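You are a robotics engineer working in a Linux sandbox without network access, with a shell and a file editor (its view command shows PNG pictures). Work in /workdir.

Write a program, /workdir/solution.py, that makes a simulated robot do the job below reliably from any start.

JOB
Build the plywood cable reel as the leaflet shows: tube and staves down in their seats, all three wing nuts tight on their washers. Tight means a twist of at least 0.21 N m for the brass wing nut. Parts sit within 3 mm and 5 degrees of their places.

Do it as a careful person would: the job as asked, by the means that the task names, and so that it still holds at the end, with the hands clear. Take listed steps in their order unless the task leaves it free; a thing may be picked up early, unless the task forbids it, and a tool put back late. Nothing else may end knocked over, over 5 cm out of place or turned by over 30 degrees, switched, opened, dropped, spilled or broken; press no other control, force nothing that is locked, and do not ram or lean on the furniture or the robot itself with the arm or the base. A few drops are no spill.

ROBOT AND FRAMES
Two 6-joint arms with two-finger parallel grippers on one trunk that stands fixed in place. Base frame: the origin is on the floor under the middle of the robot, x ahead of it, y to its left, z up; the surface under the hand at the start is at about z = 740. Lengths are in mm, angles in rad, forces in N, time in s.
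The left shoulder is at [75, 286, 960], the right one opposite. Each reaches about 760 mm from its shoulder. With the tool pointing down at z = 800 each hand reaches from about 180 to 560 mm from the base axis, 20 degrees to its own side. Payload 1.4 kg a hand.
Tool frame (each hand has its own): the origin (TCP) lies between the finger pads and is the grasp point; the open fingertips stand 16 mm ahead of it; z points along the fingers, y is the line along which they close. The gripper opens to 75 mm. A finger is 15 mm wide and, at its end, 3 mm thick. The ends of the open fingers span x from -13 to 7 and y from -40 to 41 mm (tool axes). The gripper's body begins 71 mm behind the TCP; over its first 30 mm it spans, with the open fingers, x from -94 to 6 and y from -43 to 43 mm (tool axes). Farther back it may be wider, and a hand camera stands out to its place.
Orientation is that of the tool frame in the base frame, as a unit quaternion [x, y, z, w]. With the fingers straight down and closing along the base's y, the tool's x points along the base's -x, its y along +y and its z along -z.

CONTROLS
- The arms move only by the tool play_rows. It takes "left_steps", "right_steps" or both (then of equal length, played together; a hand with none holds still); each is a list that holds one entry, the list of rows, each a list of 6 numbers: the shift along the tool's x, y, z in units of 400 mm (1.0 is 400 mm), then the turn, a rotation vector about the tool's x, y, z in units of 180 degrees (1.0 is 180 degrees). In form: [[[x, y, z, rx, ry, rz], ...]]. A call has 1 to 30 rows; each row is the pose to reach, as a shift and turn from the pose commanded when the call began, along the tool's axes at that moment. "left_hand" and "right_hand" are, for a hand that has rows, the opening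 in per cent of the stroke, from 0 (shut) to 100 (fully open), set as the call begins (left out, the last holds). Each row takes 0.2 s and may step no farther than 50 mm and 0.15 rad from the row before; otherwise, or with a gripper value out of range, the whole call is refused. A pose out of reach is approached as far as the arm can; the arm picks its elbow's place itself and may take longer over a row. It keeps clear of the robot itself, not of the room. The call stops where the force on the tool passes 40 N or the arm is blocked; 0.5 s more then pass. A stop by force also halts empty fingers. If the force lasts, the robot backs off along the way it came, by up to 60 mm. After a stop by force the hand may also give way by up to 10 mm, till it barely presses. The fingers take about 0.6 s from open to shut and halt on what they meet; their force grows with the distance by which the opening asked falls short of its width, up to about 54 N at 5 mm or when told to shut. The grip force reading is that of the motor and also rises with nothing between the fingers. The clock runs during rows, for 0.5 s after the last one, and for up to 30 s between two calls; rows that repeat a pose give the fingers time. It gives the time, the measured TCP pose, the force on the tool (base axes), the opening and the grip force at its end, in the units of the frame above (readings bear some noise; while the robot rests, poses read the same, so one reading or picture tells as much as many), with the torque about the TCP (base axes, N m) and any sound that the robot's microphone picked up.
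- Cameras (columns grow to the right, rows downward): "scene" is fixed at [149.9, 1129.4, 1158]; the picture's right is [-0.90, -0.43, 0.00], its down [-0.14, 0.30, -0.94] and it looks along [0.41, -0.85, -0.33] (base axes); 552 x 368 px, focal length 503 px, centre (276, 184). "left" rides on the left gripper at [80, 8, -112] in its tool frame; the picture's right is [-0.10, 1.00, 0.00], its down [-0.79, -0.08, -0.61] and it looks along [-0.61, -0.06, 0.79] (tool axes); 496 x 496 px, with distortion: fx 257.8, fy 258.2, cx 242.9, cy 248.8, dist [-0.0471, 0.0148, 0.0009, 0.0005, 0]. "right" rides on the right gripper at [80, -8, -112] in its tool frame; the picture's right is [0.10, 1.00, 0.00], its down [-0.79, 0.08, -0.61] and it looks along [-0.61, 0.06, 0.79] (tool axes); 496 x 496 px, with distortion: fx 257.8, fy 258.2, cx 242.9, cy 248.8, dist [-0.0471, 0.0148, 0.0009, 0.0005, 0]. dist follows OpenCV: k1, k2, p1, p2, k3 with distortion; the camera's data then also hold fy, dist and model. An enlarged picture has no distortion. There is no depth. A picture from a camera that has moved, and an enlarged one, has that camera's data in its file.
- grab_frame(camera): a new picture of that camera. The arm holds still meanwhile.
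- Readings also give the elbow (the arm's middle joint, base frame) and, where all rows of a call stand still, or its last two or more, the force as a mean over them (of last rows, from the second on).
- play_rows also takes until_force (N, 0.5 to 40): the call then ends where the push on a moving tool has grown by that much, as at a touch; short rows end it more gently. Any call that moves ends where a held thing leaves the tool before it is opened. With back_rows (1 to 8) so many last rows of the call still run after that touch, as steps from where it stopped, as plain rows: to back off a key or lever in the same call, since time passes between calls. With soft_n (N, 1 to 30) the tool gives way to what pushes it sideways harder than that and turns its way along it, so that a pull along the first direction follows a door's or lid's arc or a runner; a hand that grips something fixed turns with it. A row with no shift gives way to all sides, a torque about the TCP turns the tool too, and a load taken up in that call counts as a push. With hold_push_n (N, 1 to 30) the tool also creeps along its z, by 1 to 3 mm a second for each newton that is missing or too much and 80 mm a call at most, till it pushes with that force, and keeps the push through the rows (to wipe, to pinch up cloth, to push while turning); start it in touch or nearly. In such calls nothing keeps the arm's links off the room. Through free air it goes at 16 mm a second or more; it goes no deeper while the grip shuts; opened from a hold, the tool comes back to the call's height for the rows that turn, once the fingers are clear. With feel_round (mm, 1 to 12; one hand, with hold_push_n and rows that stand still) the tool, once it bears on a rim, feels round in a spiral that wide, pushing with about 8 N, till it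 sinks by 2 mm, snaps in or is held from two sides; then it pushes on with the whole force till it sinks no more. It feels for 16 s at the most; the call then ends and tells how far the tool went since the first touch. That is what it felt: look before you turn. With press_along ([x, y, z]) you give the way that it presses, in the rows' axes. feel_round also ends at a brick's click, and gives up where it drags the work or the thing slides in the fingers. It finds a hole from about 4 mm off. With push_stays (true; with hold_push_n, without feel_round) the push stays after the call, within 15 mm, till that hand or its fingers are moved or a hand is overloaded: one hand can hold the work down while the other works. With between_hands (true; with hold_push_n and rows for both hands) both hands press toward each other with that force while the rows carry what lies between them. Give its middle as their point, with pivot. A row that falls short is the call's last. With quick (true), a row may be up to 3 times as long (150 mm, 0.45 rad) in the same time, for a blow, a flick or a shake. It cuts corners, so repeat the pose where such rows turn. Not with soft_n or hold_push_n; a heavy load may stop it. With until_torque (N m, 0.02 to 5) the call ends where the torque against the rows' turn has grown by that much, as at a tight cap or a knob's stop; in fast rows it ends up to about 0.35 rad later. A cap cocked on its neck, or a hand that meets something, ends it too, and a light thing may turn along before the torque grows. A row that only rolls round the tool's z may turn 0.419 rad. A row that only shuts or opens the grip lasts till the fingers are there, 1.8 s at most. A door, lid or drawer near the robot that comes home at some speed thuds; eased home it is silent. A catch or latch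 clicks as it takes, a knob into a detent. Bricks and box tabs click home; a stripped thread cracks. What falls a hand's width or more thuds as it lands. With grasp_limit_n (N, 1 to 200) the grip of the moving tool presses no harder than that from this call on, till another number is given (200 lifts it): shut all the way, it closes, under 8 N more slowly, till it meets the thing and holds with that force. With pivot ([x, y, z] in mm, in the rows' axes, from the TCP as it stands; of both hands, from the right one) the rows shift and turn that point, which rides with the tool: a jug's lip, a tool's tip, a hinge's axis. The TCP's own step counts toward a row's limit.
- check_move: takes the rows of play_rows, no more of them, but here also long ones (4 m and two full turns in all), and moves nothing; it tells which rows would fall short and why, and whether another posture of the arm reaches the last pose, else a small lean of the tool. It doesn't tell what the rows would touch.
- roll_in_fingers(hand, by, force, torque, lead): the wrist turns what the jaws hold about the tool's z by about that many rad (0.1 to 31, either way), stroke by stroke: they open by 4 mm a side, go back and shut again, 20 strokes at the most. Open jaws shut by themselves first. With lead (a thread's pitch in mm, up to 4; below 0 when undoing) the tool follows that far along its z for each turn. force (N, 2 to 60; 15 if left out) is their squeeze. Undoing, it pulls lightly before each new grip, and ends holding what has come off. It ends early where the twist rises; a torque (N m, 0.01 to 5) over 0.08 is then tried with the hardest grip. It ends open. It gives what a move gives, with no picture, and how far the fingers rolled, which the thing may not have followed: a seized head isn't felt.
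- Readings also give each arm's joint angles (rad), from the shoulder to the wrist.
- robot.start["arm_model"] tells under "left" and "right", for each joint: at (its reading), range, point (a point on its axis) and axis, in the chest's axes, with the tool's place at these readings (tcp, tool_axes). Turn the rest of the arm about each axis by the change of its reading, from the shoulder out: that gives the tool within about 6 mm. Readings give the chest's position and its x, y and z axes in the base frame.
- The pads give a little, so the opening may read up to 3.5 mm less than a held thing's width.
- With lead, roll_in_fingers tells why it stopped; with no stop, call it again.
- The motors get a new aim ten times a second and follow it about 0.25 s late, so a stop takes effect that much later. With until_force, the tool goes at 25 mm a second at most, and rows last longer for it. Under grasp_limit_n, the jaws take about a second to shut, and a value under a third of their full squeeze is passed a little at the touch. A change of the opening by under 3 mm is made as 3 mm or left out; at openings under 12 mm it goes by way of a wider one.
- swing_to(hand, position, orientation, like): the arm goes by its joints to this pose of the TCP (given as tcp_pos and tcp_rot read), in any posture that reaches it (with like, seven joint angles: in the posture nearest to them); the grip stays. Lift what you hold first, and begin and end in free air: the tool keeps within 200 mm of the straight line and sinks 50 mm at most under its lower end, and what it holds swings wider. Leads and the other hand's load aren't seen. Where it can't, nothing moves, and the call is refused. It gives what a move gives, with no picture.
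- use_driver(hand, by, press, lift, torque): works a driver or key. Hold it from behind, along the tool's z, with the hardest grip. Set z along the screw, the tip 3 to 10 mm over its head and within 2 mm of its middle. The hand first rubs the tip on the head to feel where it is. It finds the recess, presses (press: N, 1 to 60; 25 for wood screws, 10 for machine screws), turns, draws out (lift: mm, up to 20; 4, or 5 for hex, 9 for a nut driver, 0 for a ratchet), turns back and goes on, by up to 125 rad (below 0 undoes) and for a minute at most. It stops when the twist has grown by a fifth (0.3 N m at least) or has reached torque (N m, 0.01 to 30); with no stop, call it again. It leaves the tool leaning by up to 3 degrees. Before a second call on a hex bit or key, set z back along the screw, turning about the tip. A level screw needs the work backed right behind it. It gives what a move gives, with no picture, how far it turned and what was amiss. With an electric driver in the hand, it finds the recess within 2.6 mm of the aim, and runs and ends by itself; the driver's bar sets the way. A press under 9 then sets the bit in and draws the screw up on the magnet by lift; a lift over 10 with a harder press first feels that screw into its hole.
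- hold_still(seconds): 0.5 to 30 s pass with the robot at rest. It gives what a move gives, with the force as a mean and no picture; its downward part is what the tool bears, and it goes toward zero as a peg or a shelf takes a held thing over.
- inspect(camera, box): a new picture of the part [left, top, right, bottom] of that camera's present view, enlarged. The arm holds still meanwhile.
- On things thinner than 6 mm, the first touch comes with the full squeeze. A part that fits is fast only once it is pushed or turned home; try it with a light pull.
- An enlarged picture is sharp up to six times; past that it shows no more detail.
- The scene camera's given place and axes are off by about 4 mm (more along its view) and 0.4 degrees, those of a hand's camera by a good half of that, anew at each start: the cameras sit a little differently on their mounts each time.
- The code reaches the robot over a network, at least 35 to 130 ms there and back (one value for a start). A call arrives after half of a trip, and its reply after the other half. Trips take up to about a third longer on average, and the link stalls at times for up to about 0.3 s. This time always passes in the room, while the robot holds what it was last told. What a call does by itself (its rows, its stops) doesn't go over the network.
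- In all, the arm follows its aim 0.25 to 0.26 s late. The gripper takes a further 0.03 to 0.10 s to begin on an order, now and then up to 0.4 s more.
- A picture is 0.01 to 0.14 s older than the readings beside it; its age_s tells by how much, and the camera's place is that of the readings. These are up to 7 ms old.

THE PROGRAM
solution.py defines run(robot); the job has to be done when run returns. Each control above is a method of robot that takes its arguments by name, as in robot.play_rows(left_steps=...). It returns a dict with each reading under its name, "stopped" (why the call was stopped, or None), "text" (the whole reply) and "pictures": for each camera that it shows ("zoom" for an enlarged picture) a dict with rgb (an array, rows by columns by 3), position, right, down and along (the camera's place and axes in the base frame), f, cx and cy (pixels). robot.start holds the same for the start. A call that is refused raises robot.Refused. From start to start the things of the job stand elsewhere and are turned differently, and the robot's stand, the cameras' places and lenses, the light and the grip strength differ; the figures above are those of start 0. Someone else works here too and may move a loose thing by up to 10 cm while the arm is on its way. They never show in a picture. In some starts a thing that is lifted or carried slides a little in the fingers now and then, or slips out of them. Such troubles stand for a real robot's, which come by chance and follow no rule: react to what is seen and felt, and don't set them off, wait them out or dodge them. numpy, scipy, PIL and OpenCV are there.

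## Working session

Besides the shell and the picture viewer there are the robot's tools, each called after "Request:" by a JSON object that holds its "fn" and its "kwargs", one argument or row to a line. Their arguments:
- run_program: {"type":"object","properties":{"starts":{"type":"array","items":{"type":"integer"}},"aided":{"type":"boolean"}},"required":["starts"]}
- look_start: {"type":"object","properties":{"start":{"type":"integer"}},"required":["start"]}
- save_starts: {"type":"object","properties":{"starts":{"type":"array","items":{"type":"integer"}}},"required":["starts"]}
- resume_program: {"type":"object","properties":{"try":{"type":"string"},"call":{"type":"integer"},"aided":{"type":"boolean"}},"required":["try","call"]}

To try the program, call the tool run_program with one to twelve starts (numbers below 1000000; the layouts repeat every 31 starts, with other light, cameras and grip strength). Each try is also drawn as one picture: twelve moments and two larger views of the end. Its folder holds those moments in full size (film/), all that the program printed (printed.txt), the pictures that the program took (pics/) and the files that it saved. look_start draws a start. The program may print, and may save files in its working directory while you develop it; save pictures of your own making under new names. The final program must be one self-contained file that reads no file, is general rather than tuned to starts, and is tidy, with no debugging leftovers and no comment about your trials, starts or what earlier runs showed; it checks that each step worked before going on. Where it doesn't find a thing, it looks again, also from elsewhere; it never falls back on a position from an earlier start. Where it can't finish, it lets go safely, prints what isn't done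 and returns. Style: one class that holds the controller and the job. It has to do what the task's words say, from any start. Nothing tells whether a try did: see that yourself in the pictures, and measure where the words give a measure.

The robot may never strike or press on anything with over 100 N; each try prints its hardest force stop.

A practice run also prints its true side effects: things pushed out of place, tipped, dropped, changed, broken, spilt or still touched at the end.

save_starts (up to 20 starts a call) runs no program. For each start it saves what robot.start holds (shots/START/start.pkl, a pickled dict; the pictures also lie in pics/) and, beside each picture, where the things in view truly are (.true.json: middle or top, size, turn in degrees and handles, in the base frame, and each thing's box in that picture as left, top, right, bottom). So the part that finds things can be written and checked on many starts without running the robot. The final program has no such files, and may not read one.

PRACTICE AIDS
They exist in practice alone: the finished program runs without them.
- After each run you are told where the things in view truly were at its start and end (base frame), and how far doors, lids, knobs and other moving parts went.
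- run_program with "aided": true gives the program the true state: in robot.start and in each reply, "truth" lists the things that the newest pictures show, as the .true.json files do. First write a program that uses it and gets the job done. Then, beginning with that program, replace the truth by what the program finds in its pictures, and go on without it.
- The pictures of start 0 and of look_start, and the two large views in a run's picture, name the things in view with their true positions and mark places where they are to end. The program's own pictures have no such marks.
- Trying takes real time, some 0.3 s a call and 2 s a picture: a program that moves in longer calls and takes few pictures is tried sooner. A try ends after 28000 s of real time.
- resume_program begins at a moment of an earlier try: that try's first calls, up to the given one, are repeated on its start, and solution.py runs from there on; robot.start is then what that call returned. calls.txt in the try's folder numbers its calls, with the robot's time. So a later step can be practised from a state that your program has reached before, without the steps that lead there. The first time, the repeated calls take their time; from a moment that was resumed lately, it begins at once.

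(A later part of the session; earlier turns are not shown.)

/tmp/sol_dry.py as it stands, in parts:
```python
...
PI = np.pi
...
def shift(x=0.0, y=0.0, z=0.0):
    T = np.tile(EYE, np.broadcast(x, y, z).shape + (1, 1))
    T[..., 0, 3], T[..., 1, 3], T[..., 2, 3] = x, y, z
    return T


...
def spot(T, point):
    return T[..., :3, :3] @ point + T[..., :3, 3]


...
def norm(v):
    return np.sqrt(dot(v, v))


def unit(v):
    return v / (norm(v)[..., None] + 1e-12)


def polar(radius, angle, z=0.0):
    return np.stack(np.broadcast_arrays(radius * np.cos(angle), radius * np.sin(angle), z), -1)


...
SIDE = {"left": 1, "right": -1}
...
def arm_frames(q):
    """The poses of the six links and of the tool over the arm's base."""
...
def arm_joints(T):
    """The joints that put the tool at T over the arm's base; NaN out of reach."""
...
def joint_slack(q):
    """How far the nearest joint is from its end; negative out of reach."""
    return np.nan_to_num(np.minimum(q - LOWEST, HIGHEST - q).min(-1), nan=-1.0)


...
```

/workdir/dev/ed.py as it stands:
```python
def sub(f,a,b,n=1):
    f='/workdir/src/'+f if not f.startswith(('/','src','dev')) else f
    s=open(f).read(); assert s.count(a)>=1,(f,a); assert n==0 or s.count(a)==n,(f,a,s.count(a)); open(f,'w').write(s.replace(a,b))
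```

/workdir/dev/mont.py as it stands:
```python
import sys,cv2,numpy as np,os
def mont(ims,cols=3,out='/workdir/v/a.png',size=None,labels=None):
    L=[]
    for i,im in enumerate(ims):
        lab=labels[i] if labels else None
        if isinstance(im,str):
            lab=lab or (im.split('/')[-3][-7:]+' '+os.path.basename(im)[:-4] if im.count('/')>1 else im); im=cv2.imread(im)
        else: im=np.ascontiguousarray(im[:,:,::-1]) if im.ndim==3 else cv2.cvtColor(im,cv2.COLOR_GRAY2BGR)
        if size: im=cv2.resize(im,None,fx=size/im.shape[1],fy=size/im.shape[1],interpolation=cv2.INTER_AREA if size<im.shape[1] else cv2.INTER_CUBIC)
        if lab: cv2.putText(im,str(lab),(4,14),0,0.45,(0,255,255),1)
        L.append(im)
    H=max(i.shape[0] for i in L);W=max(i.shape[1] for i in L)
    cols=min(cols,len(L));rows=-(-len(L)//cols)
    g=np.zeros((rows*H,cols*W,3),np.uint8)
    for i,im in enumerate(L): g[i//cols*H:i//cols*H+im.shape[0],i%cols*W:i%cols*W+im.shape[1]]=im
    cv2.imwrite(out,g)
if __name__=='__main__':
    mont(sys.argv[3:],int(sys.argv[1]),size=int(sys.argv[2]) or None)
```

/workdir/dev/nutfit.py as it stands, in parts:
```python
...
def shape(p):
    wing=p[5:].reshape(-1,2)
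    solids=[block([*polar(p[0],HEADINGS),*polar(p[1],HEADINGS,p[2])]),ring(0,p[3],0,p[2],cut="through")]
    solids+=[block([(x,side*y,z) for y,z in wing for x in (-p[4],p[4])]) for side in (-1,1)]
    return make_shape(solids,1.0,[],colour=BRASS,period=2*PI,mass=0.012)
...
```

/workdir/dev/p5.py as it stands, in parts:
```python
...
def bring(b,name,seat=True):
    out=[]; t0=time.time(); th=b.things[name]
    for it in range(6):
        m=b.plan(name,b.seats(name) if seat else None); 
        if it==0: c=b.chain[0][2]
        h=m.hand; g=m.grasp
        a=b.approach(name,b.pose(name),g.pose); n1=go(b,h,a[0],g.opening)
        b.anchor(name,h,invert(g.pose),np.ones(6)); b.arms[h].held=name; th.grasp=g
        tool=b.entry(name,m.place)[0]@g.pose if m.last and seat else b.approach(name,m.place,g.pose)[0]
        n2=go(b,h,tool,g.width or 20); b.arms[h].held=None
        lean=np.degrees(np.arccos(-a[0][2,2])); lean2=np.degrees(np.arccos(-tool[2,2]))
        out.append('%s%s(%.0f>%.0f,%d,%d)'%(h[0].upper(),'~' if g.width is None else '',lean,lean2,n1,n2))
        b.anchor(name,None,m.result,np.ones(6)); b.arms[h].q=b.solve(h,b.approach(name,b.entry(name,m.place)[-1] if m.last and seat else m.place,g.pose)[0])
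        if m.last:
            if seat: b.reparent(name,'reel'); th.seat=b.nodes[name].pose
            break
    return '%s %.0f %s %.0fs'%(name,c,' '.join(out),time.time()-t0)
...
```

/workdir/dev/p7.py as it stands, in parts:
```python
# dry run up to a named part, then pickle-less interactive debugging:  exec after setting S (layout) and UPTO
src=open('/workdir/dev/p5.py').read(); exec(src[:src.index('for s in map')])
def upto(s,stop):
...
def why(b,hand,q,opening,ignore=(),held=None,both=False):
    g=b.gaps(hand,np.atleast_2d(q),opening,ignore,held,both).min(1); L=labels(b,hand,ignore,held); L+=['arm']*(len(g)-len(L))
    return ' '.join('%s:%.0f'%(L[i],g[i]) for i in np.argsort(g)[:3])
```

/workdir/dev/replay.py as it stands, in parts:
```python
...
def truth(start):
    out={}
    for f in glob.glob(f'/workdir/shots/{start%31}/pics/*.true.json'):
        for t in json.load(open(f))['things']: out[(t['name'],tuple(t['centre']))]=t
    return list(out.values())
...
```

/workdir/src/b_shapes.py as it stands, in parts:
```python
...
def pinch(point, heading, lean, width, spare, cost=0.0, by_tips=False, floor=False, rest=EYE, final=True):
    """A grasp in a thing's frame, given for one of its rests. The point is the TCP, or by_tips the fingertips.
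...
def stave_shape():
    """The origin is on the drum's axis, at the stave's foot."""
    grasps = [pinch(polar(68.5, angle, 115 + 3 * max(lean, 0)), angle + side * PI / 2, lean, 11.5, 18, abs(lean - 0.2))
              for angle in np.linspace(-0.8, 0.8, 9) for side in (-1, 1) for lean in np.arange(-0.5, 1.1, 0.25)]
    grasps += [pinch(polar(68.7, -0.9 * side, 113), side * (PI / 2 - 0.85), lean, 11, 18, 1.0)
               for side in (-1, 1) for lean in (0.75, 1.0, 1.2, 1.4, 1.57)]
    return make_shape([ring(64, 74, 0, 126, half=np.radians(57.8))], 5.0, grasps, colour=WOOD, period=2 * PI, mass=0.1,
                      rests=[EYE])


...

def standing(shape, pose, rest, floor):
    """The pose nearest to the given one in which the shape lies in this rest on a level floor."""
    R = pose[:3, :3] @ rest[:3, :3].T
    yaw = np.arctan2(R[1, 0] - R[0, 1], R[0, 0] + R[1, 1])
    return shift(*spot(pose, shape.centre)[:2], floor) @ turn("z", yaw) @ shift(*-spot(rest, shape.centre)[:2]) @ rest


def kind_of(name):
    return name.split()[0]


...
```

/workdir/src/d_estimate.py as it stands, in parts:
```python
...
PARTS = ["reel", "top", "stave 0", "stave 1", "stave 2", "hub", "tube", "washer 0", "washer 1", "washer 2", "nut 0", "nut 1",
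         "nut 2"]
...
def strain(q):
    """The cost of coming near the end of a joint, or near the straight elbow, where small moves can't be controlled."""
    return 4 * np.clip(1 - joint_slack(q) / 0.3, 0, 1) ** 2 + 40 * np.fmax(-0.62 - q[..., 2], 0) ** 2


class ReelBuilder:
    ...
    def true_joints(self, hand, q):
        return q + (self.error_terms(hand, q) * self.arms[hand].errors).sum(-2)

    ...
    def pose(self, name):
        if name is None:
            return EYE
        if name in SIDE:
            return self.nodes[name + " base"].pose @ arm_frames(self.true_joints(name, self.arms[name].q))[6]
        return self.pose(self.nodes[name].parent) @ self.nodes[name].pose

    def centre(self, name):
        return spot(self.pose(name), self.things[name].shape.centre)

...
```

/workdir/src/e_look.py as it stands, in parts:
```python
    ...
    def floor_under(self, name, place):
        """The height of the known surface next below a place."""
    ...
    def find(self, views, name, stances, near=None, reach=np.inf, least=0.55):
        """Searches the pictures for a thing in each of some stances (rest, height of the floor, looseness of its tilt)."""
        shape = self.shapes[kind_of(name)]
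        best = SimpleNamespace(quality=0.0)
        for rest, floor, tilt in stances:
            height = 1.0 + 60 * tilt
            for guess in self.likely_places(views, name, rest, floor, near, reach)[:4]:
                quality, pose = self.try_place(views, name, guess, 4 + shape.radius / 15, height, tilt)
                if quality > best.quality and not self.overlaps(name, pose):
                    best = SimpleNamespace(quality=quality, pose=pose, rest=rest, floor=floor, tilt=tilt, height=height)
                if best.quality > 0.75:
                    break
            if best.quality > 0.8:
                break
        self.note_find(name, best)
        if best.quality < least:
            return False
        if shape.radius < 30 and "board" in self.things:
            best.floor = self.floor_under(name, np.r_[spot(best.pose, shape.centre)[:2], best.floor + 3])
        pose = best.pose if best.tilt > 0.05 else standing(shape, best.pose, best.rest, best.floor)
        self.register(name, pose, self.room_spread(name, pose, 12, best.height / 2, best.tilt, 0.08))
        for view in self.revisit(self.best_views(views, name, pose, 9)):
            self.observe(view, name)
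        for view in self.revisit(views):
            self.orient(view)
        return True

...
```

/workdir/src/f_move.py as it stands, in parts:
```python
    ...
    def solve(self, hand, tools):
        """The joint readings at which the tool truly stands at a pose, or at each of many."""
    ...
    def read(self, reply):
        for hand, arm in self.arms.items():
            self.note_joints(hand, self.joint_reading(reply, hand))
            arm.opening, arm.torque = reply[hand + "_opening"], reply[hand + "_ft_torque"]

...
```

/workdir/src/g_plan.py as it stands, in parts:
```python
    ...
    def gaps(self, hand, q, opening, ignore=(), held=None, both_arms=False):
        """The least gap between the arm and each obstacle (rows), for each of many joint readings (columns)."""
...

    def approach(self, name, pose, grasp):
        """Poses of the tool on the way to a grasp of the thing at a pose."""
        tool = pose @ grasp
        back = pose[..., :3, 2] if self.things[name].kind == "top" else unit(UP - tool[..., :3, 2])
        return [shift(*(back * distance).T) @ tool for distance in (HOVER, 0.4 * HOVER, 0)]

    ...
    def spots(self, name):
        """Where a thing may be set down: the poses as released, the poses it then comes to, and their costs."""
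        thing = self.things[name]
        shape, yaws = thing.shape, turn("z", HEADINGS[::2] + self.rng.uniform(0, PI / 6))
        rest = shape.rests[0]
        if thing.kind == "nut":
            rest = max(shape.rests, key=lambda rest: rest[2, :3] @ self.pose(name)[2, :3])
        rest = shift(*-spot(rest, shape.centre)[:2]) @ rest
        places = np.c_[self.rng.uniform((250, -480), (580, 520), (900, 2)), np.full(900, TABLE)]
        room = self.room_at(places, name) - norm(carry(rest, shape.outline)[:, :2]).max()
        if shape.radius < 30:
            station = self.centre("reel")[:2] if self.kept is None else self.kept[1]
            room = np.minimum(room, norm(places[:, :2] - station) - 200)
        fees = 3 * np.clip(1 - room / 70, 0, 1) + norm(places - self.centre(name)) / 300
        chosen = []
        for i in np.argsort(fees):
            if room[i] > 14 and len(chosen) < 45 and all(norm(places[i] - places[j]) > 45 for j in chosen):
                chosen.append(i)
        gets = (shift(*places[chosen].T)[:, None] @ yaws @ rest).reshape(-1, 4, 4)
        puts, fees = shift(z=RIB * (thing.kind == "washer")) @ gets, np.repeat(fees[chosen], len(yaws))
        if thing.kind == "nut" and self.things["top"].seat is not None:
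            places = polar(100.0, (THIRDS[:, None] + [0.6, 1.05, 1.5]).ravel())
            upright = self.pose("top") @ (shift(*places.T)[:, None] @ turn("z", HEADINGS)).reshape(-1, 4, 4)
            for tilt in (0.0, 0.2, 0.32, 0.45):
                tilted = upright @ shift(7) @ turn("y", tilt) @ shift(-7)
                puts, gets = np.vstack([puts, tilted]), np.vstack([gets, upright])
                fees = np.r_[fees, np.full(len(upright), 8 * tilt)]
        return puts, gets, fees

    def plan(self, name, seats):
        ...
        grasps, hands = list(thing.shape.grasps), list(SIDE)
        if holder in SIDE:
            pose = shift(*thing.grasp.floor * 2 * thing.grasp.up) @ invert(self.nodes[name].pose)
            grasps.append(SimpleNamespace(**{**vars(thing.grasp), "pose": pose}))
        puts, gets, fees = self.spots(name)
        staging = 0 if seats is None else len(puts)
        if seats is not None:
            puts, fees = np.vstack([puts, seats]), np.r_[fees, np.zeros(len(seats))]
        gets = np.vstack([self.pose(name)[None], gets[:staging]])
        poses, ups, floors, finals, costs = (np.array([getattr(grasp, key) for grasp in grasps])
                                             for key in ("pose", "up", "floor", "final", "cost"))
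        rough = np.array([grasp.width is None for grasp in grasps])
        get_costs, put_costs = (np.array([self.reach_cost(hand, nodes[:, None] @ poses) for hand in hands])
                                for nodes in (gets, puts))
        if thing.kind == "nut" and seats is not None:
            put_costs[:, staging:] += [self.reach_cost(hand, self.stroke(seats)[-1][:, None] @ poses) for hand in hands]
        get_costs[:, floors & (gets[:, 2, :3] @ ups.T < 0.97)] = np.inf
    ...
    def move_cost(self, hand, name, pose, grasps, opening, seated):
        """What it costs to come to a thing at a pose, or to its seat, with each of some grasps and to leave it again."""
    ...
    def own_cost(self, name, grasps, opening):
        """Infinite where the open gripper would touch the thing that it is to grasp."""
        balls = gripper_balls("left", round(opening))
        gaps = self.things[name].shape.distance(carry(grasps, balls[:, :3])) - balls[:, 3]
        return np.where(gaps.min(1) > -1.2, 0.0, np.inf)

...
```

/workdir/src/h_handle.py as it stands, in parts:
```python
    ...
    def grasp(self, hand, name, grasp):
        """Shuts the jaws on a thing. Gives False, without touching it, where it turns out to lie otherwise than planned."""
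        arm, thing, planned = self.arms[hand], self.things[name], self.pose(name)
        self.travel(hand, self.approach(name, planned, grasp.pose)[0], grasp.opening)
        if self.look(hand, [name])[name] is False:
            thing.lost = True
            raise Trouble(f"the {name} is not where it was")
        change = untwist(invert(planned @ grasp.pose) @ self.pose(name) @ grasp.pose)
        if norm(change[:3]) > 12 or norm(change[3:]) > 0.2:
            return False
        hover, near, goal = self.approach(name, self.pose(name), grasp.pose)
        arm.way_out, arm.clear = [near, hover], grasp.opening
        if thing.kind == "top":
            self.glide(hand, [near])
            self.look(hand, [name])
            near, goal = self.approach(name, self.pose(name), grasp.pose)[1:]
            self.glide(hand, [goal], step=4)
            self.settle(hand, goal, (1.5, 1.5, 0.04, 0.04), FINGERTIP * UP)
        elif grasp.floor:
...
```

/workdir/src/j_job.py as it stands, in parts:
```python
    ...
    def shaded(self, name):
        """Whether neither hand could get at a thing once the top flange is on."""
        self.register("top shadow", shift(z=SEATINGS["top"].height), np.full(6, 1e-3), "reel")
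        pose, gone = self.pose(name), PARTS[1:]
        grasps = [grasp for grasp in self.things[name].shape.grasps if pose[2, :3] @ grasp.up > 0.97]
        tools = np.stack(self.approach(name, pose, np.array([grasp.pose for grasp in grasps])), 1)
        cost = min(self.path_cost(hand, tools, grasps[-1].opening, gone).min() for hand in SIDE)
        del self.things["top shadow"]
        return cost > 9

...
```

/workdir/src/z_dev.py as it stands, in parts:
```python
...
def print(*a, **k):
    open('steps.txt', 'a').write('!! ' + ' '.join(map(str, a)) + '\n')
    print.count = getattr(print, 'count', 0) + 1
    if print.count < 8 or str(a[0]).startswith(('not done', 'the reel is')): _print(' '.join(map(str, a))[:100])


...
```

View /workdir/v/a.png

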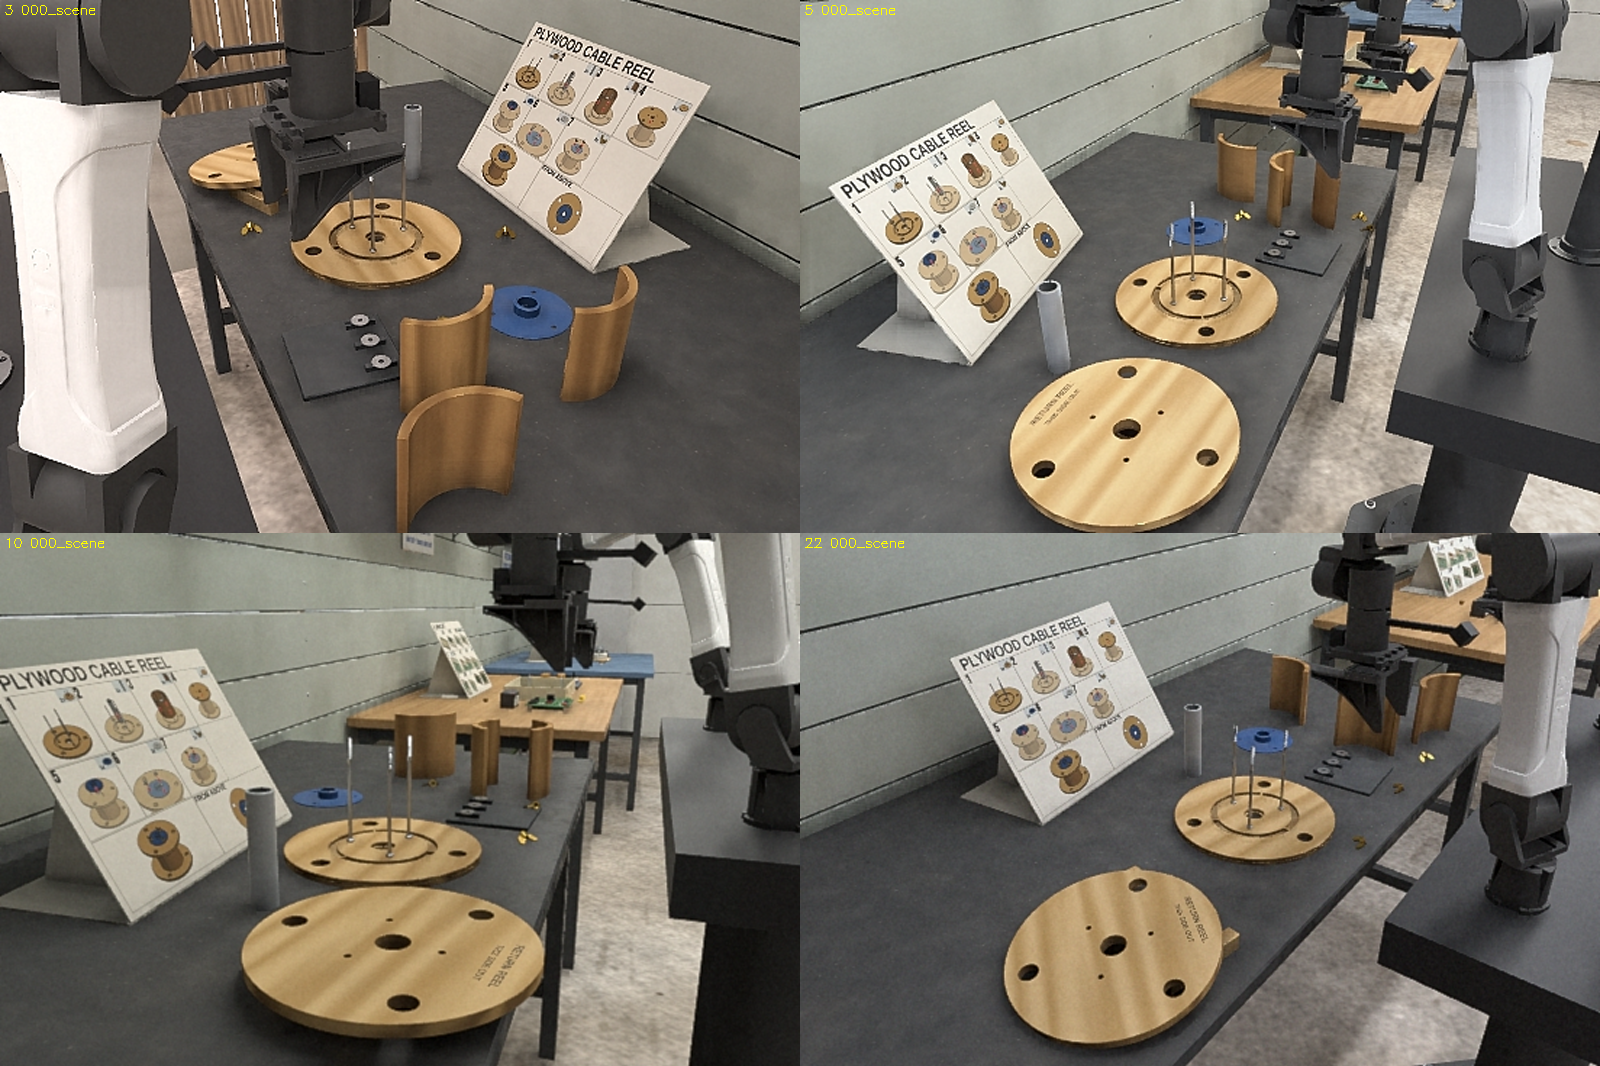

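```bash
cd /workdir && cat > dev/p8.py <<'E'
exec(open('/workdir/dev/p7.py').read())
def blockers(b,name):
    P=b.pose(name); G=b.things[name].shape.grasps
    for h in SIDE:
        res=[]
        for i,g in enumerate(G):
            if g.floor and P[2,:3]@g.up<0.97: continue
            tools=np.array(b.approach(name,P,g.pose)); q=b.solve(h,tools)
            if joint_slack(q).min()<0.035: continue
            gp=b.gaps(h,q,g.opening,[name]).min()
            res.append((-gp,i,why(b,h,q,g.opening,[name]),'lean %.0f'%np.degrees(np.arccos(-tools[0][2,2])),b.own_cost(name,g.pose[None],g.opening)[0]))
        print('  ',name,h,len(res),sorted(res)[:3] and [r[1:] for r in sorted(res)[:3]], 'best up %.3f'%max(P[2,:3]@g.up for g in G))
if __name__=='__main__':
  for s,n in [(3,'nut 1'),(5,'nut 1'),(5,'nut 2'),(10,'nut 2'),(22,'nut 2'),(11,'stave 2')]:
    b=upto(s,'tube'); print(s); blockers(b,n)
    if n.startswith('nut'): b=upto(s,'nut 0'); blockers(b,n)
E
python3 dev/p8.py
```

```text
3
   nut 1 left 5 [(35, 'table:-1 reel:22 back:25', 'lean 42', np.float64(0.0)), (32, 'table:-2 reel:11 back:37', 'lean 43', np.float64(0.0)), (29, 'table:-2 reel:8 rod 2:25', 'lean 45', np.float64(0.0))] best up 0.995
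   nut 1 right 0 [] best up 0.995
   nut 1 left 5 [(35, 'table:-1 top:15 reel:22', 'lean 42', np.float64(0.0)), (23, 'table:-2 reel:3 top:7', 'lean 48', np.float64(0.0)), (26, 'top:-4 table:-2 reel:4', 'lean 46', np.float64(0.0))] best up 0.995
   nut 1 right 0 [] best up 0.995
5
   nut 1 left 6 [(186, 'stave 2:-13 table:0 hub:24', 'lean 45', np.float64(0.0)), (189, 'stave 2:-13 table:0 board:11', 'lean 46', np.float64(0.0)), (192, 'stave 2:-15 table:0 ribs:1', 'lean 47', np.float64(0.0))] best up 0.997
   nut 1 right 44 [(153, 'stave 1:-10 stave 2:-8 table:-0', 'lean 9', np.float64(0.0)), (187, 'stave 2:-10 table:-0 stave 1:10', 'lean 18', np.float64(0.0)), (202, 'stave 2:-11 table:1 stave 0:4', 'lean 21', np.float64(0.0))] best up 0.997
   nut 1 left 6 [(201, 'table:1 board:1 ribs:10', 'lean 50', np.float64(0.0)), (192, 'table:0 ribs:1 board:8', 'lean 47', np.float64(0.0)), (186, 'table:0 board:31 ribs:35', 'lean 45', np.float64(0.0))] best up 0.997
   nut 1 right 44 [(207, 'table:2 ribs:27 board:28', 'lean 50', np.float64(0.0)), (206, 'table:2 board:36 ribs:51', 'lean 36', np.float64(0.0)), (204, 'table:2 board:31 ribs:31', 'lean 50', np.float64(0.0))] best up 0.997
5
   nut 2 left 34 [(68, 'table:-2 stave 0:7 board:24', 'lean 48', np.float64(0.0)), (71, 'table:-2 stave 0:9 board:29', 'lean 48', np.float64(0.0)), (67, 'table:-2 stave 0:5 nut 0:22', 'lean 34', np.float64(0.0))] best up 0.999
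   nut 2 right 39 [(32, 'table:-2 stave 0:2 nut 0:16', 'lean 44', np.float64(0.0)), (31, 'table:-2 stave 0:6 nut 0:20', 'lean 29', np.float64(0.0)), (34, 'table:-2 stave 0:4 nut 0:25', 'lean 29', np.float64(0.0))] best up 0.999
   nut 2 left 34 [(68, 'table:-2 board:24 nut 0:25', 'lean 48', np.float64(0.0)), (71, 'table:-2 board:29 nut 0:31', 'lean 48', np.float64(0.0)), (67, 'table:-2 nut 0:22 board:38', 'lean 34', np.float64(0.0))] best up 0.999
   nut 2 right 39 [(32, 'table:-2 nut 0:16 board:67', 'lean 44', np.float64(0.0)), (31, 'table:-2 nut 0:20 board:53', 'lean 29', np.float64(0.0)), (34, 'table:-2 nut 0:25 board:52', 'lean 29', np.float64(0.0))] best up 0.999
10
   nut 2 left 0 [] best up 0.999
   nut 2 right 32 [(28, 'table:-3 stave 2:1 stave 0:2', 'lean 29', np.float64(0.0)), (30, 'table:-3 stave 2:8 stave 0:19', 'lean 15', np.float64(0.0)), (27, 'table:-3 stave 2:8 stave 0:20', 'lean 15', np.float64(0.0))] best up 0.999
   nut 2 left 0 [] best up 0.999
   nut 2 right 32 [(32, 'table:-3 board:96 ribs:113', 'lean 44', np.float64(0.0)), (31, 'table:-3 board:88 ribs:102', 'lean 29', np.float64(0.0)), (29, 'table:-3 board:90 ribs:109', 'lean 44', np.float64(0.0))] best up 0.999
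22
   nut 2 left 43 [(65, 'table:-2 reel:2 platform:23', 'lean 47', np.float64(0.0)), (62, 'table:-2 reel:1 platform:45', 'lean 47', np.float64(0.0)), (64, 'table:-2 reel:2 rod 1:50', 'lean 33', np.float64(0.0))] best up 1.000
   nut 2 right 40 [(29, 'table:-2 reel:-1 board:32', 'lean 45', np.float64(0.0)), (26, 'table:-2 reel:1 board:10', 'lean 45', np.float64(0.0)), (28, 'table:-2 reel:-0 rod 1:27', 'lean 31', np.float64(0.0))] best up 1.000
   nut 2 left 43 [(77, 'table:-2 platform:6 top:9', 'lean 46', np.float64(0.0)), (8, 'table:-2 top:19 reel:25', 'lean 46', np.float64(0.0)), (74, 'platform:-3 table:-2 top:-1', 'lean 46', np.float64(0.0))] best up 1.000
   nut 2 right 40 [(74, 'table:-2 platform:-1 top:-1', 'lean 46', np.float64(0.0)), (14, 'table:-2 top:1 reel:14', 'lean 45', np.float64(0.0)), (77, 'table:-2 top:9 platform:13', 'lean 46', np.float64(0.0))] best up 1.000
11
   stave 2 left 0 [] best up 1.000
   stave 2 right 0 [] best up 1.000
```

```bash
cd /workdir && cat > dev/p9.py <<'E'
exec(open('/workdir/dev/replay.py').read())
print=_print
for s in range(31):
    T=truth(s); n=[t for t in T if t['name']=='brass wing nut']
    print(s,[(round(t['centre'][0]),round(t['centre'][1]),round(t['centre'][2]),t.get('tilt')) for t in n], [np.round(t['centre']).astype(int).tolist() for t in T if t['name']=='drum stave' and norm(np.array(t['centre'][:2])-[60,-300])>620])
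E
python3 dev/p9.py
```

```text
0 [(318, 155, 745, 113), (327, 25, 745, 113), (396, -187, 745, 113)] [[681, -246, 803]]
1 [(494, -93, 745, 113), (358, -167, 745, 113), (333, 132, 745, 113)] []
2 [(459, -161, 745, 113), (508, 15, 745, 113), (540, -133, 745, 113)] []
3 [(686, 194, 745, 113), (315, 381, 745, 113), (478, 21, 745, 113)] []
4 [(324, 83, 745, 113), (566, -199, 745, 113), (337, -20, 745, 113)] []
5 [(296, -185, 745, 113), (320, -227, 745, 113), (550, -132, 745, 113)] []
6 [(246, 22, 745, 113), (572, -122, 745, 113), (223, -126, 745, 113)] []
7 [(313, 192, 745, 113), (259, -135, 745, 113), (298, 128, 745, 113)] []
8 [(331, -111, 745, 113), (403, -103, 753, 113), (504, -169, 745, 113)] []
9 [(372, 35, 745, 113), (336, -328, 745, 113), (338, -192, 745, 113)] [[720, -249, 803]]
10 [(358, -68, 753, 113), (346, 85, 745, 113), (566, -190, 745, 113)] []
11 [(582, 98, 745, 113), (312, 22, 745, 113), (361, -93, 745, 113)] [[732, -212, 803]]
12 [(331, -303, 746, 91), (331, -96, 745, 113), (458, -273, 745, 113)] [[703, -313, 803]]
13 [(295, 99, 745, 113), (321, -260, 745, 113), (264, 211, 745, 113)] []
14 [(392, 371, 745, 113), (434, -57, 753, 113), (386, 297, 745, 113)] [[711, -128, 803]]
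15 [(281, 116, 745, 113), (224, -94, 745, 113), (477, -53, 745, 113)] []
16 [(678, 100, 745, 113), (533, -175, 745, 113), (279, -135, 745, 113)] [[691, -188, 803]]
17 [(339, -271, 745, 113), (492, -169, 745, 113), (385, -190, 753, 113)] []
18 [(420, -185, 745, 113), (531, -164, 745, 113), (341, -145, 745, 113)] [[668, 18, 803]]
19 [(272, 58, 745, 113), (277, 314, 745, 113), (386, -331, 745, 113)] [[657, -125, 803]]
20 [(501, -150, 745, 113), (478, -89, 745, 113), (434, -166, 745, 113)] []
21 [(506, 26, 745, 113), (324, -29, 749, 0), (333, 189, 745, 113)] []
22 [(353, -214, 745, 113), (344, -63, 745, 113), (320, 144, 745, 113)] [[679, -243, 803]]
23 [(475, -20, 745, 113), (281, 115, 745, 113), (485, -74, 745, 113)] []
24 [(523, -12, 745, 113), (321, 138, 745, 113), (336, 14, 749, 0)] []
25 [(295, 190, 745, 113), (308, 138, 745, 113), (269, 88, 749, 161)] []
26 [(442, -213, 745, 113), (410, -43, 745, 113), (464, -143, 745, 113)] []
27 [(431, -125, 745, 113), (343, -122, 745, 113), (539, -120, 745, 113)] [[682, -178, 803]]
28 [(556, 48, 745, 113), (426, 38, 745, 113), (359, 56, 745, 113)] []
29 [(310, 93, 745, 113), (377, -337, 745, 113), (358, -242, 745, 113)] []
30 [(340, 252, 745, 113), (388, -168, 745, 113), (346, -274, 745, 113)] [[694, -199, 803]]
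```

```bash
cd /workdir && cat > /tmp/q.py <<'E'
exec(open('/workdir/dev/p7.py').read())
for s in (11,9,14,12,16,30,27,0):
    b=upto(s,'tube'); name=max((n for n in PARTS if n.startswith('stave')),key=lambda n:b.centre(n)[0])
    P=b.pose(name); G=b.things[name].shape.grasps; c=b.centre(name)-b.pose('right base')[:3,3]
    print(s,name,'facing %.0f'%np.degrees(np.arctan2(P[1,0],P[0,0])),'bearing %.0f'%np.degrees(np.arctan2(c[1],c[0])),'dist %.0f'%norm(c[:2]))
    res=[]
    for i,g in enumerate(G):
        tools=np.array(b.approach(name,P,g.pose)); q=b.solve('right',tools)
        if joint_slack(q).min()>-0.5: res.append((round(joint_slack(q).min(),2),i,q[:,2].round(2).tolist(),strain(q).max().round(1)))
    print('   ',len(res),sorted(res)[::-1][:3])
    if s==11:
        for i,g in enumerate(G):
            tools=np.array(b.approach(name,P,g.pose))
            for d in (0,5,10,15,20,30):
                q=b.solve('right',shift(*-d*unit(c*[1,1,0]))@tools)
                if joint_slack(q).min()>0.035: print('       grasp',i,'needs',d,joint_slack(q).round(2)); break
E
python3 /tmp/q.py
```

```text
11 stave 2 facing 172 bearing 8 dist 677
    0 []
       grasp 6 needs 15 [0.34 0.24 0.14]
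       grasp 20 needs 20 [0.23 0.15 0.06]
9 stave 1 facing -87 bearing 4 dist 670
    14 [(np.float64(0.7), 41, [-0.33, -0.38, -0.42], np.float64(0.0)), (np.float64(0.68), 55, [-0.32, -0.39, -0.44], np.float64(0.0)), (np.float64(0.63), 27, [-0.42, -0.46, -0.49], np.float64(0.0))]
14 stave 2 facing 84 bearing 15 dist 683
    12 [(np.float64(0.96), 128, [0.01, -0.06, -0.11], np.float64(0.0)), (np.float64(0.78), 129, [0.18, 0.09, 0.02], np.float64(0.0)), (np.float64(0.78), 127, [-0.26, -0.3, -0.34], np.float64(0.0))]
12 stave 2 facing -83 bearing -2 dist 655
    17 [(np.float64(0.89), 27, [-0.16, -0.2, -0.23], np.float64(0.0)), (np.float64(0.88), 41, [-0.14, -0.19, -0.24], np.float64(0.0)), (np.float64(0.82), 55, [-0.19, -0.25, -0.3], np.float64(0.0))]
16 stave 2 facing 68 bearing 10 dist 639
    16 [(np.float64(1.17), 127, [0.12, 0.08, 0.05], np.float64(0.0)), (np.float64(1.13), 118, [0.09, 0.05, 0.01], np.float64(0.0)), (np.float64(1.07), 104, [0.04, -0.01, -0.05], np.float64(0.0))]
30 stave 1 facing 43 bearing 9 dist 650
    12 [(np.float64(1.04), 127, [0.01, -0.03, -0.08], np.float64(0.0)), (np.float64(0.99), 128, [0.25, 0.18, 0.13], np.float64(0.0)), (np.float64(0.98), 118, [-0.05, -0.1, -0.14], np.float64(0.0))]
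27 stave 1 facing -29 bearing 11 dist 627
    15 [(np.float64(1.21), 132, [0.17, 0.13, 0.09], np.float64(0.0)), (np.float64(1.16), 13, [0.12, 0.08, 0.04], np.float64(0.0)), (np.float64(1.03), 27, [-0.01, -0.05, -0.09], np.float64(0.0))]
0 stave 2 facing 61 bearing 5 dist 618
    19 [(np.float64(1.25), 118, [0.21, 0.17, 0.14], np.float64(0.0)), (np.float64(1.23), 127, [0.24, 0.21, 0.17], np.float64(0.0)), (np.float64(1.2), 104, [0.15, 0.11, 0.08], np.float64(0.0))]
```

```bash
cd /workdir && cat > /tmp/q.py <<'E'
exec(open('/workdir/dev/p7.py').read())
b=upto(11,'tube'); name='stave 2'; P=b.pose(name)
for angle in (-0.9,-0.8,-0.6,0.6,0.8,0.9):
  for side in (-1,1):
    for lean in (0.85,1.0,1.15,1.3):
      for skew in (0,0.15,-0.15):
        g=pinch(polar(68.5, angle, 115 + 3 * max(lean, 0)), angle + side * PI / 2+skew, lean, 11.5, 18)
        tools=np.array(b.approach(name,P,g.pose)); q=b.solve('right',tools)
        if joint_slack(q).min()>0.035: print(angle,side,lean,skew,joint_slack(q).round(2),q[-1].round(2),b.move_cost('right',name,P[None],g.pose[None],g.opening,False).round(1))
E
python3 /tmp/q.py
```

```text
-0.9 -1 1.15 0 [0.56 0.43 0.32] [ 0.14  1.23 -0.8   0.02  0.33 -0.15] [1.3]
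-0.9 -1 1.15 0.15 [0.4  0.26 0.12] [ 0.11  1.33 -1.    0.16  0.49 -0.24] [7.3]
-0.9 -1 1.15 -0.15 [0.64 0.52 0.42] [ 0.17  1.19 -0.7  -0.05  0.16 -0.07] [0.3]
-0.9 -1 1.3 0 [0.78 0.66 0.55] [ 0.13  1.18 -0.57 -0.32  0.36 -0.09] [0.]
-0.9 -1 1.3 0.15 [0.65 0.53 0.42] [ 0.09  1.24 -0.7  -0.22  0.54 -0.16] [0.3]
-0.9 -1 1.3 -0.15 [0.86 0.73 0.63] [ 0.16  1.15 -0.49 -0.38  0.18 -0.04] [inf]
-0.8 -1 1.15 0 [0.53 0.41 0.31] [ 0.11  1.24 -0.81  0.06  0.44 -0.21] [1.5]
-0.8 -1 1.15 -0.15 [0.65 0.54 0.44] [ 0.14  1.17 -0.68 -0.05  0.28 -0.13] [0.2]
-0.8 -1 1.3 0 [0.75 0.64 0.54] [ 0.1   1.19 -0.58 -0.29  0.48 -0.14] [0.]
-0.8 -1 1.3 0.15 [0.59 0.47 0.37] [ 0.07  1.26 -0.75 -0.16  0.65 -0.21] [0.7]
-0.8 -1 1.3 -0.15 [0.86 0.74 0.64] [ 0.13  1.14 -0.48 -0.38  0.31 -0.08] [inf]
-0.6 -1 1.15 0 [0.35 0.25 0.14] [ 0.06  1.31 -0.98  0.23  0.66 -0.36] [6.2]
-0.6 -1 1.15 -0.15 [0.58 0.48 0.4 ] [ 0.09  1.19 -0.72  0.03  0.51 -0.25] [0.4]
-0.6 -1 1.3 0 [0.62 0.52 0.43] [ 0.04  1.23 -0.69 -0.16  0.72 -0.25] [0.2]
-0.6 -1 1.3 0.15 [0.33 0.22 0.11] [ 0.02  1.38 -1.01  0.09  0.88 -0.35] [7.9]
-0.6 -1 1.3 -0.15 [0.79 0.69 0.6 ] [ 0.07  1.15 -0.52 -0.31  0.56 -0.17] [inf]
0.8 1 1.3 0.15 [0.45 0.38 0.3 ] [ 0.26  1.28 -0.82  0.02 -0.99  0.42] [inf]
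0.9 1 1.15 0.15 [0.35 0.26 0.18] [ 0.21  1.28 -0.94  0.26 -0.8   0.47] [4.7]
0.9 1 1.3 0 [0.28 0.2  0.1 ] [ 0.25  1.37 -1.02  0.16 -1.03  0.46] [8.1]
0.9 1 1.3 0.15 [0.61 0.53 0.45] [ 0.23  1.21 -0.67 -0.13 -0.88  0.34] [inf]
```

```bash
cd /workdir && cat > /tmp/e1.py <<'E'
import sys; sys.path.insert(0,'/workdir/dev')
from ed import sub
sub('b_shapes.py','np.arange(-0.5, 1.1, 0.25)]','np.arange(-0.5, 1.3, 0.25)]')
sub('e_look.py','''            height = 1.0 + 60 * tilt
''','''            height = 1.0 + min(60 * tilt, shape.radius / 8)
''')
sub('g_plan.py','''    def approach(self, name, pose, grasp):
''','''    def lying(self, name):
        """The pose by which a loose thing is grasped; a nut counts as lying squarely on what bears it."""
        pose, shape = self.pose(name), self.things[name].shape
        if kind_of(name) != "nut":
            return pose
        return standing(shape, pose, nearest_rest(shape, pose), self.floor_under(name, self.centre(name)))

    def approach(self, name, pose, grasp):
''')
sub('g_plan.py','''        rest = shape.rests[0]
        if thing.kind == "nut":
            rest = max(shape.rests, key=lambda rest: rest[2, :3] @ self.pose(name)[2, :3])
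''','''        rest = nearest_rest(shape, self.pose(name)) if thing.kind == "nut" else shape.rests[0]
''')
sub('g_plan.py','gets = np.vstack([self.pose(name)[None], gets[:staging]])','gets = np.vstack([self.lying(name)[None], gets[:staging]])')
sub('b_shapes.py','''def standing(shape, pose, rest, floor):
''','''def nearest_rest(shape, pose):
    return max(shape.rests, key=lambda rest: rest[2, :3] @ pose[2, :3])


def standing(shape, pose, rest, floor):
''')
sub('h_handle.py','arm, thing, planned = self.arms[hand], self.things[name], self.pose(name)','arm, thing, planned = self.arms[hand], self.things[name], self.lying(name)')
sub('h_handle.py','@ self.pose(name) @ grasp.pose)\n        if norm(change','@ self.lying(name) @ grasp.pose)\n        if norm(change')
sub('h_handle.py','hover, near, goal = self.approach(name, self.pose(name), grasp.pose)','hover, near, goal = self.approach(name, self.lying(name), grasp.pose)')
sub('j_job.py','pose, gone = self.pose(name), PARTS[1:]','pose, gone = self.lying(name), PARTS[1:]')
sub('/workdir/dev/p5.py','a=b.approach(name,b.pose(name),g.pose)','a=b.approach(name,b.lying(name),g.pose)')
E
python3 /tmp/e1.py; cat > /tmp/q.py <<'E'
exec(open('/workdir/dev/p7.py').read())
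FULL=True
for s in (2,22):
    b=upto(s,'stave 1')
    orig=b.route
    def route(hand,goal,opening):
        try: return orig(hand,goal,opening)
        except Trouble:
            a=b.arms[hand]; print(s,hand,a.held,'from',a.q.round(2),why(b,hand,a.q,opening,(),a.held,True),'to',goal.round(2),why(b,hand,goal,opening,(),a.held,True), b.pose(hand)[:3,3].round(), b.chain); raise
    b.route=route
    try: print(bring(b,'stave 1'))
    except Trouble as e: print(e)
E
python3 /tmp/q.py
```

```text
2 right stave 1 from [ 0.54  0.35  0.21  0.96 -0.79  1.57] table:46 nut 1:50 stave 2:78 to [ 1.08  0.99 -0.77  0.54  0.16 -0.2 ] stave 0:27 reel:29 rod 0:37 [ 404. -196.  899.] [('right', np.int64(144), np.float64(4.5), array([424., 220., 746.]))]
no free way for the right arm
22 right stave 1 from [ 0.46  0.19  0.54  0.71 -0.97  1.5 ] table:44 nut 0:47 board:101 to [ 1.06  0.98 -0.6   0.14  0.16 -0.02] stave 0:27 reel:29 rod 0:38 [ 387. -259.  902.] [('right', np.int64(134), np.float64(10.8), array([440., 252., 747.]))]
no free way for the right arm
```

```bash
cd /workdir && cat > /tmp/q.py <<'E'
exec(open('/workdir/dev/p7.py').read())
FULL=True
for s in (2,):
    b=upto(s,'stave 1')
    orig=b.route
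    def route(hand,goal,opening):
        try: return orig(hand,goal,opening)
        except Trouble:
            a=b.arms[hand]; ends=np.array([a.q,goal])
            for n in ('reel','rod 0','rod 1','rod 2','stave 0','stave 2'): print(n,b.centre(n).round())
            for z in (0,40,80,130,180):
                e=arm_joints(shift(z=z)@arm_frames(ends)[6]); print(z,e.round(2).tolist())
                if np.isfinite(e).all():
                    print('    ',[ (why(b,hand,q,opening,(),a.held,True).split()[:2], spot(b.pose(hand+' base')@arm_frames(b.true_joints(hand,q))[6]@b.nodes[a.held].pose,b.things[a.held].shape.centre).round().tolist()) for q in np.linspace(*e,7)])
            raise
    b.route=route
    try: print(bring(b,'stave 1'))
    except Trouble as e: print(e)
E
python3 /tmp/q.py
```

```text
reel [426. 219. 747.]
rod 0 [401. 262. 888.]
rod 1 [399. 179. 888.]
rod 2 [472. 219. 888.]
stave 0 [482. 218. 810.]
stave 2 [ 587. -258.  803.]
0 [[0.54, 0.35, 0.21, 0.96, -0.79, 1.57], [1.08, 0.99, -0.77, 0.54, 0.16, -0.2]]
     [(['table:46', 'nut'], [401.0, -253.0, 850.0]), (['nut', '1:19'], [426.0, -171.0, 837.0]), (['nut', '1:15'], [443.0, -85.0, 828.0]), (['table:13', 'ribs:16'], [450.0, 7.0, 823.0]), (['reel:3', 'table:11'], [445.0, 102.0, 824.0]), (['stave', '0:-5'], [424.0, 199.0, 830.0]), (['stave', '0:27'], [384.0, 293.0, 845.0])]
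40 [[0.54, 0.32, 0.1, 1.11, -0.79, 1.57], [1.08, 1.03, -1.01, 0.74, 0.16, -0.2]]
     [(['nut', '1:78'], [401.0, -252.0, 889.0]), (['board:47', 'nut'], [427.0, -170.0, 878.0]), (['nut', '1:34'], [445.0, -82.0, 871.0]), (['ribs:45', 'board:45'], [453.0, 10.0, 866.0]), (['stave', '0:30'], [447.0, 106.0, 866.0]), (['stave', '0:-4'], [425.0, 202.0, 871.0]), (['stave', '0:28'], [385.0, 295.0, 884.0])]
80 [[0.54, 0.3, -0.04, 1.26, -0.79, 1.57], [1.08, nan, nan, nan, 0.16, -0.2]]
130 [[0.54, 0.32, -0.26, 1.47, -0.79, 1.57], [1.08, nan, nan, nan, 0.16, -0.2]]
180 [[0.54, 0.39, -0.56, 1.7, -0.79, 1.57], [1.08, nan, nan, nan, 0.16, -0.2]]
no free way for the right arm
```

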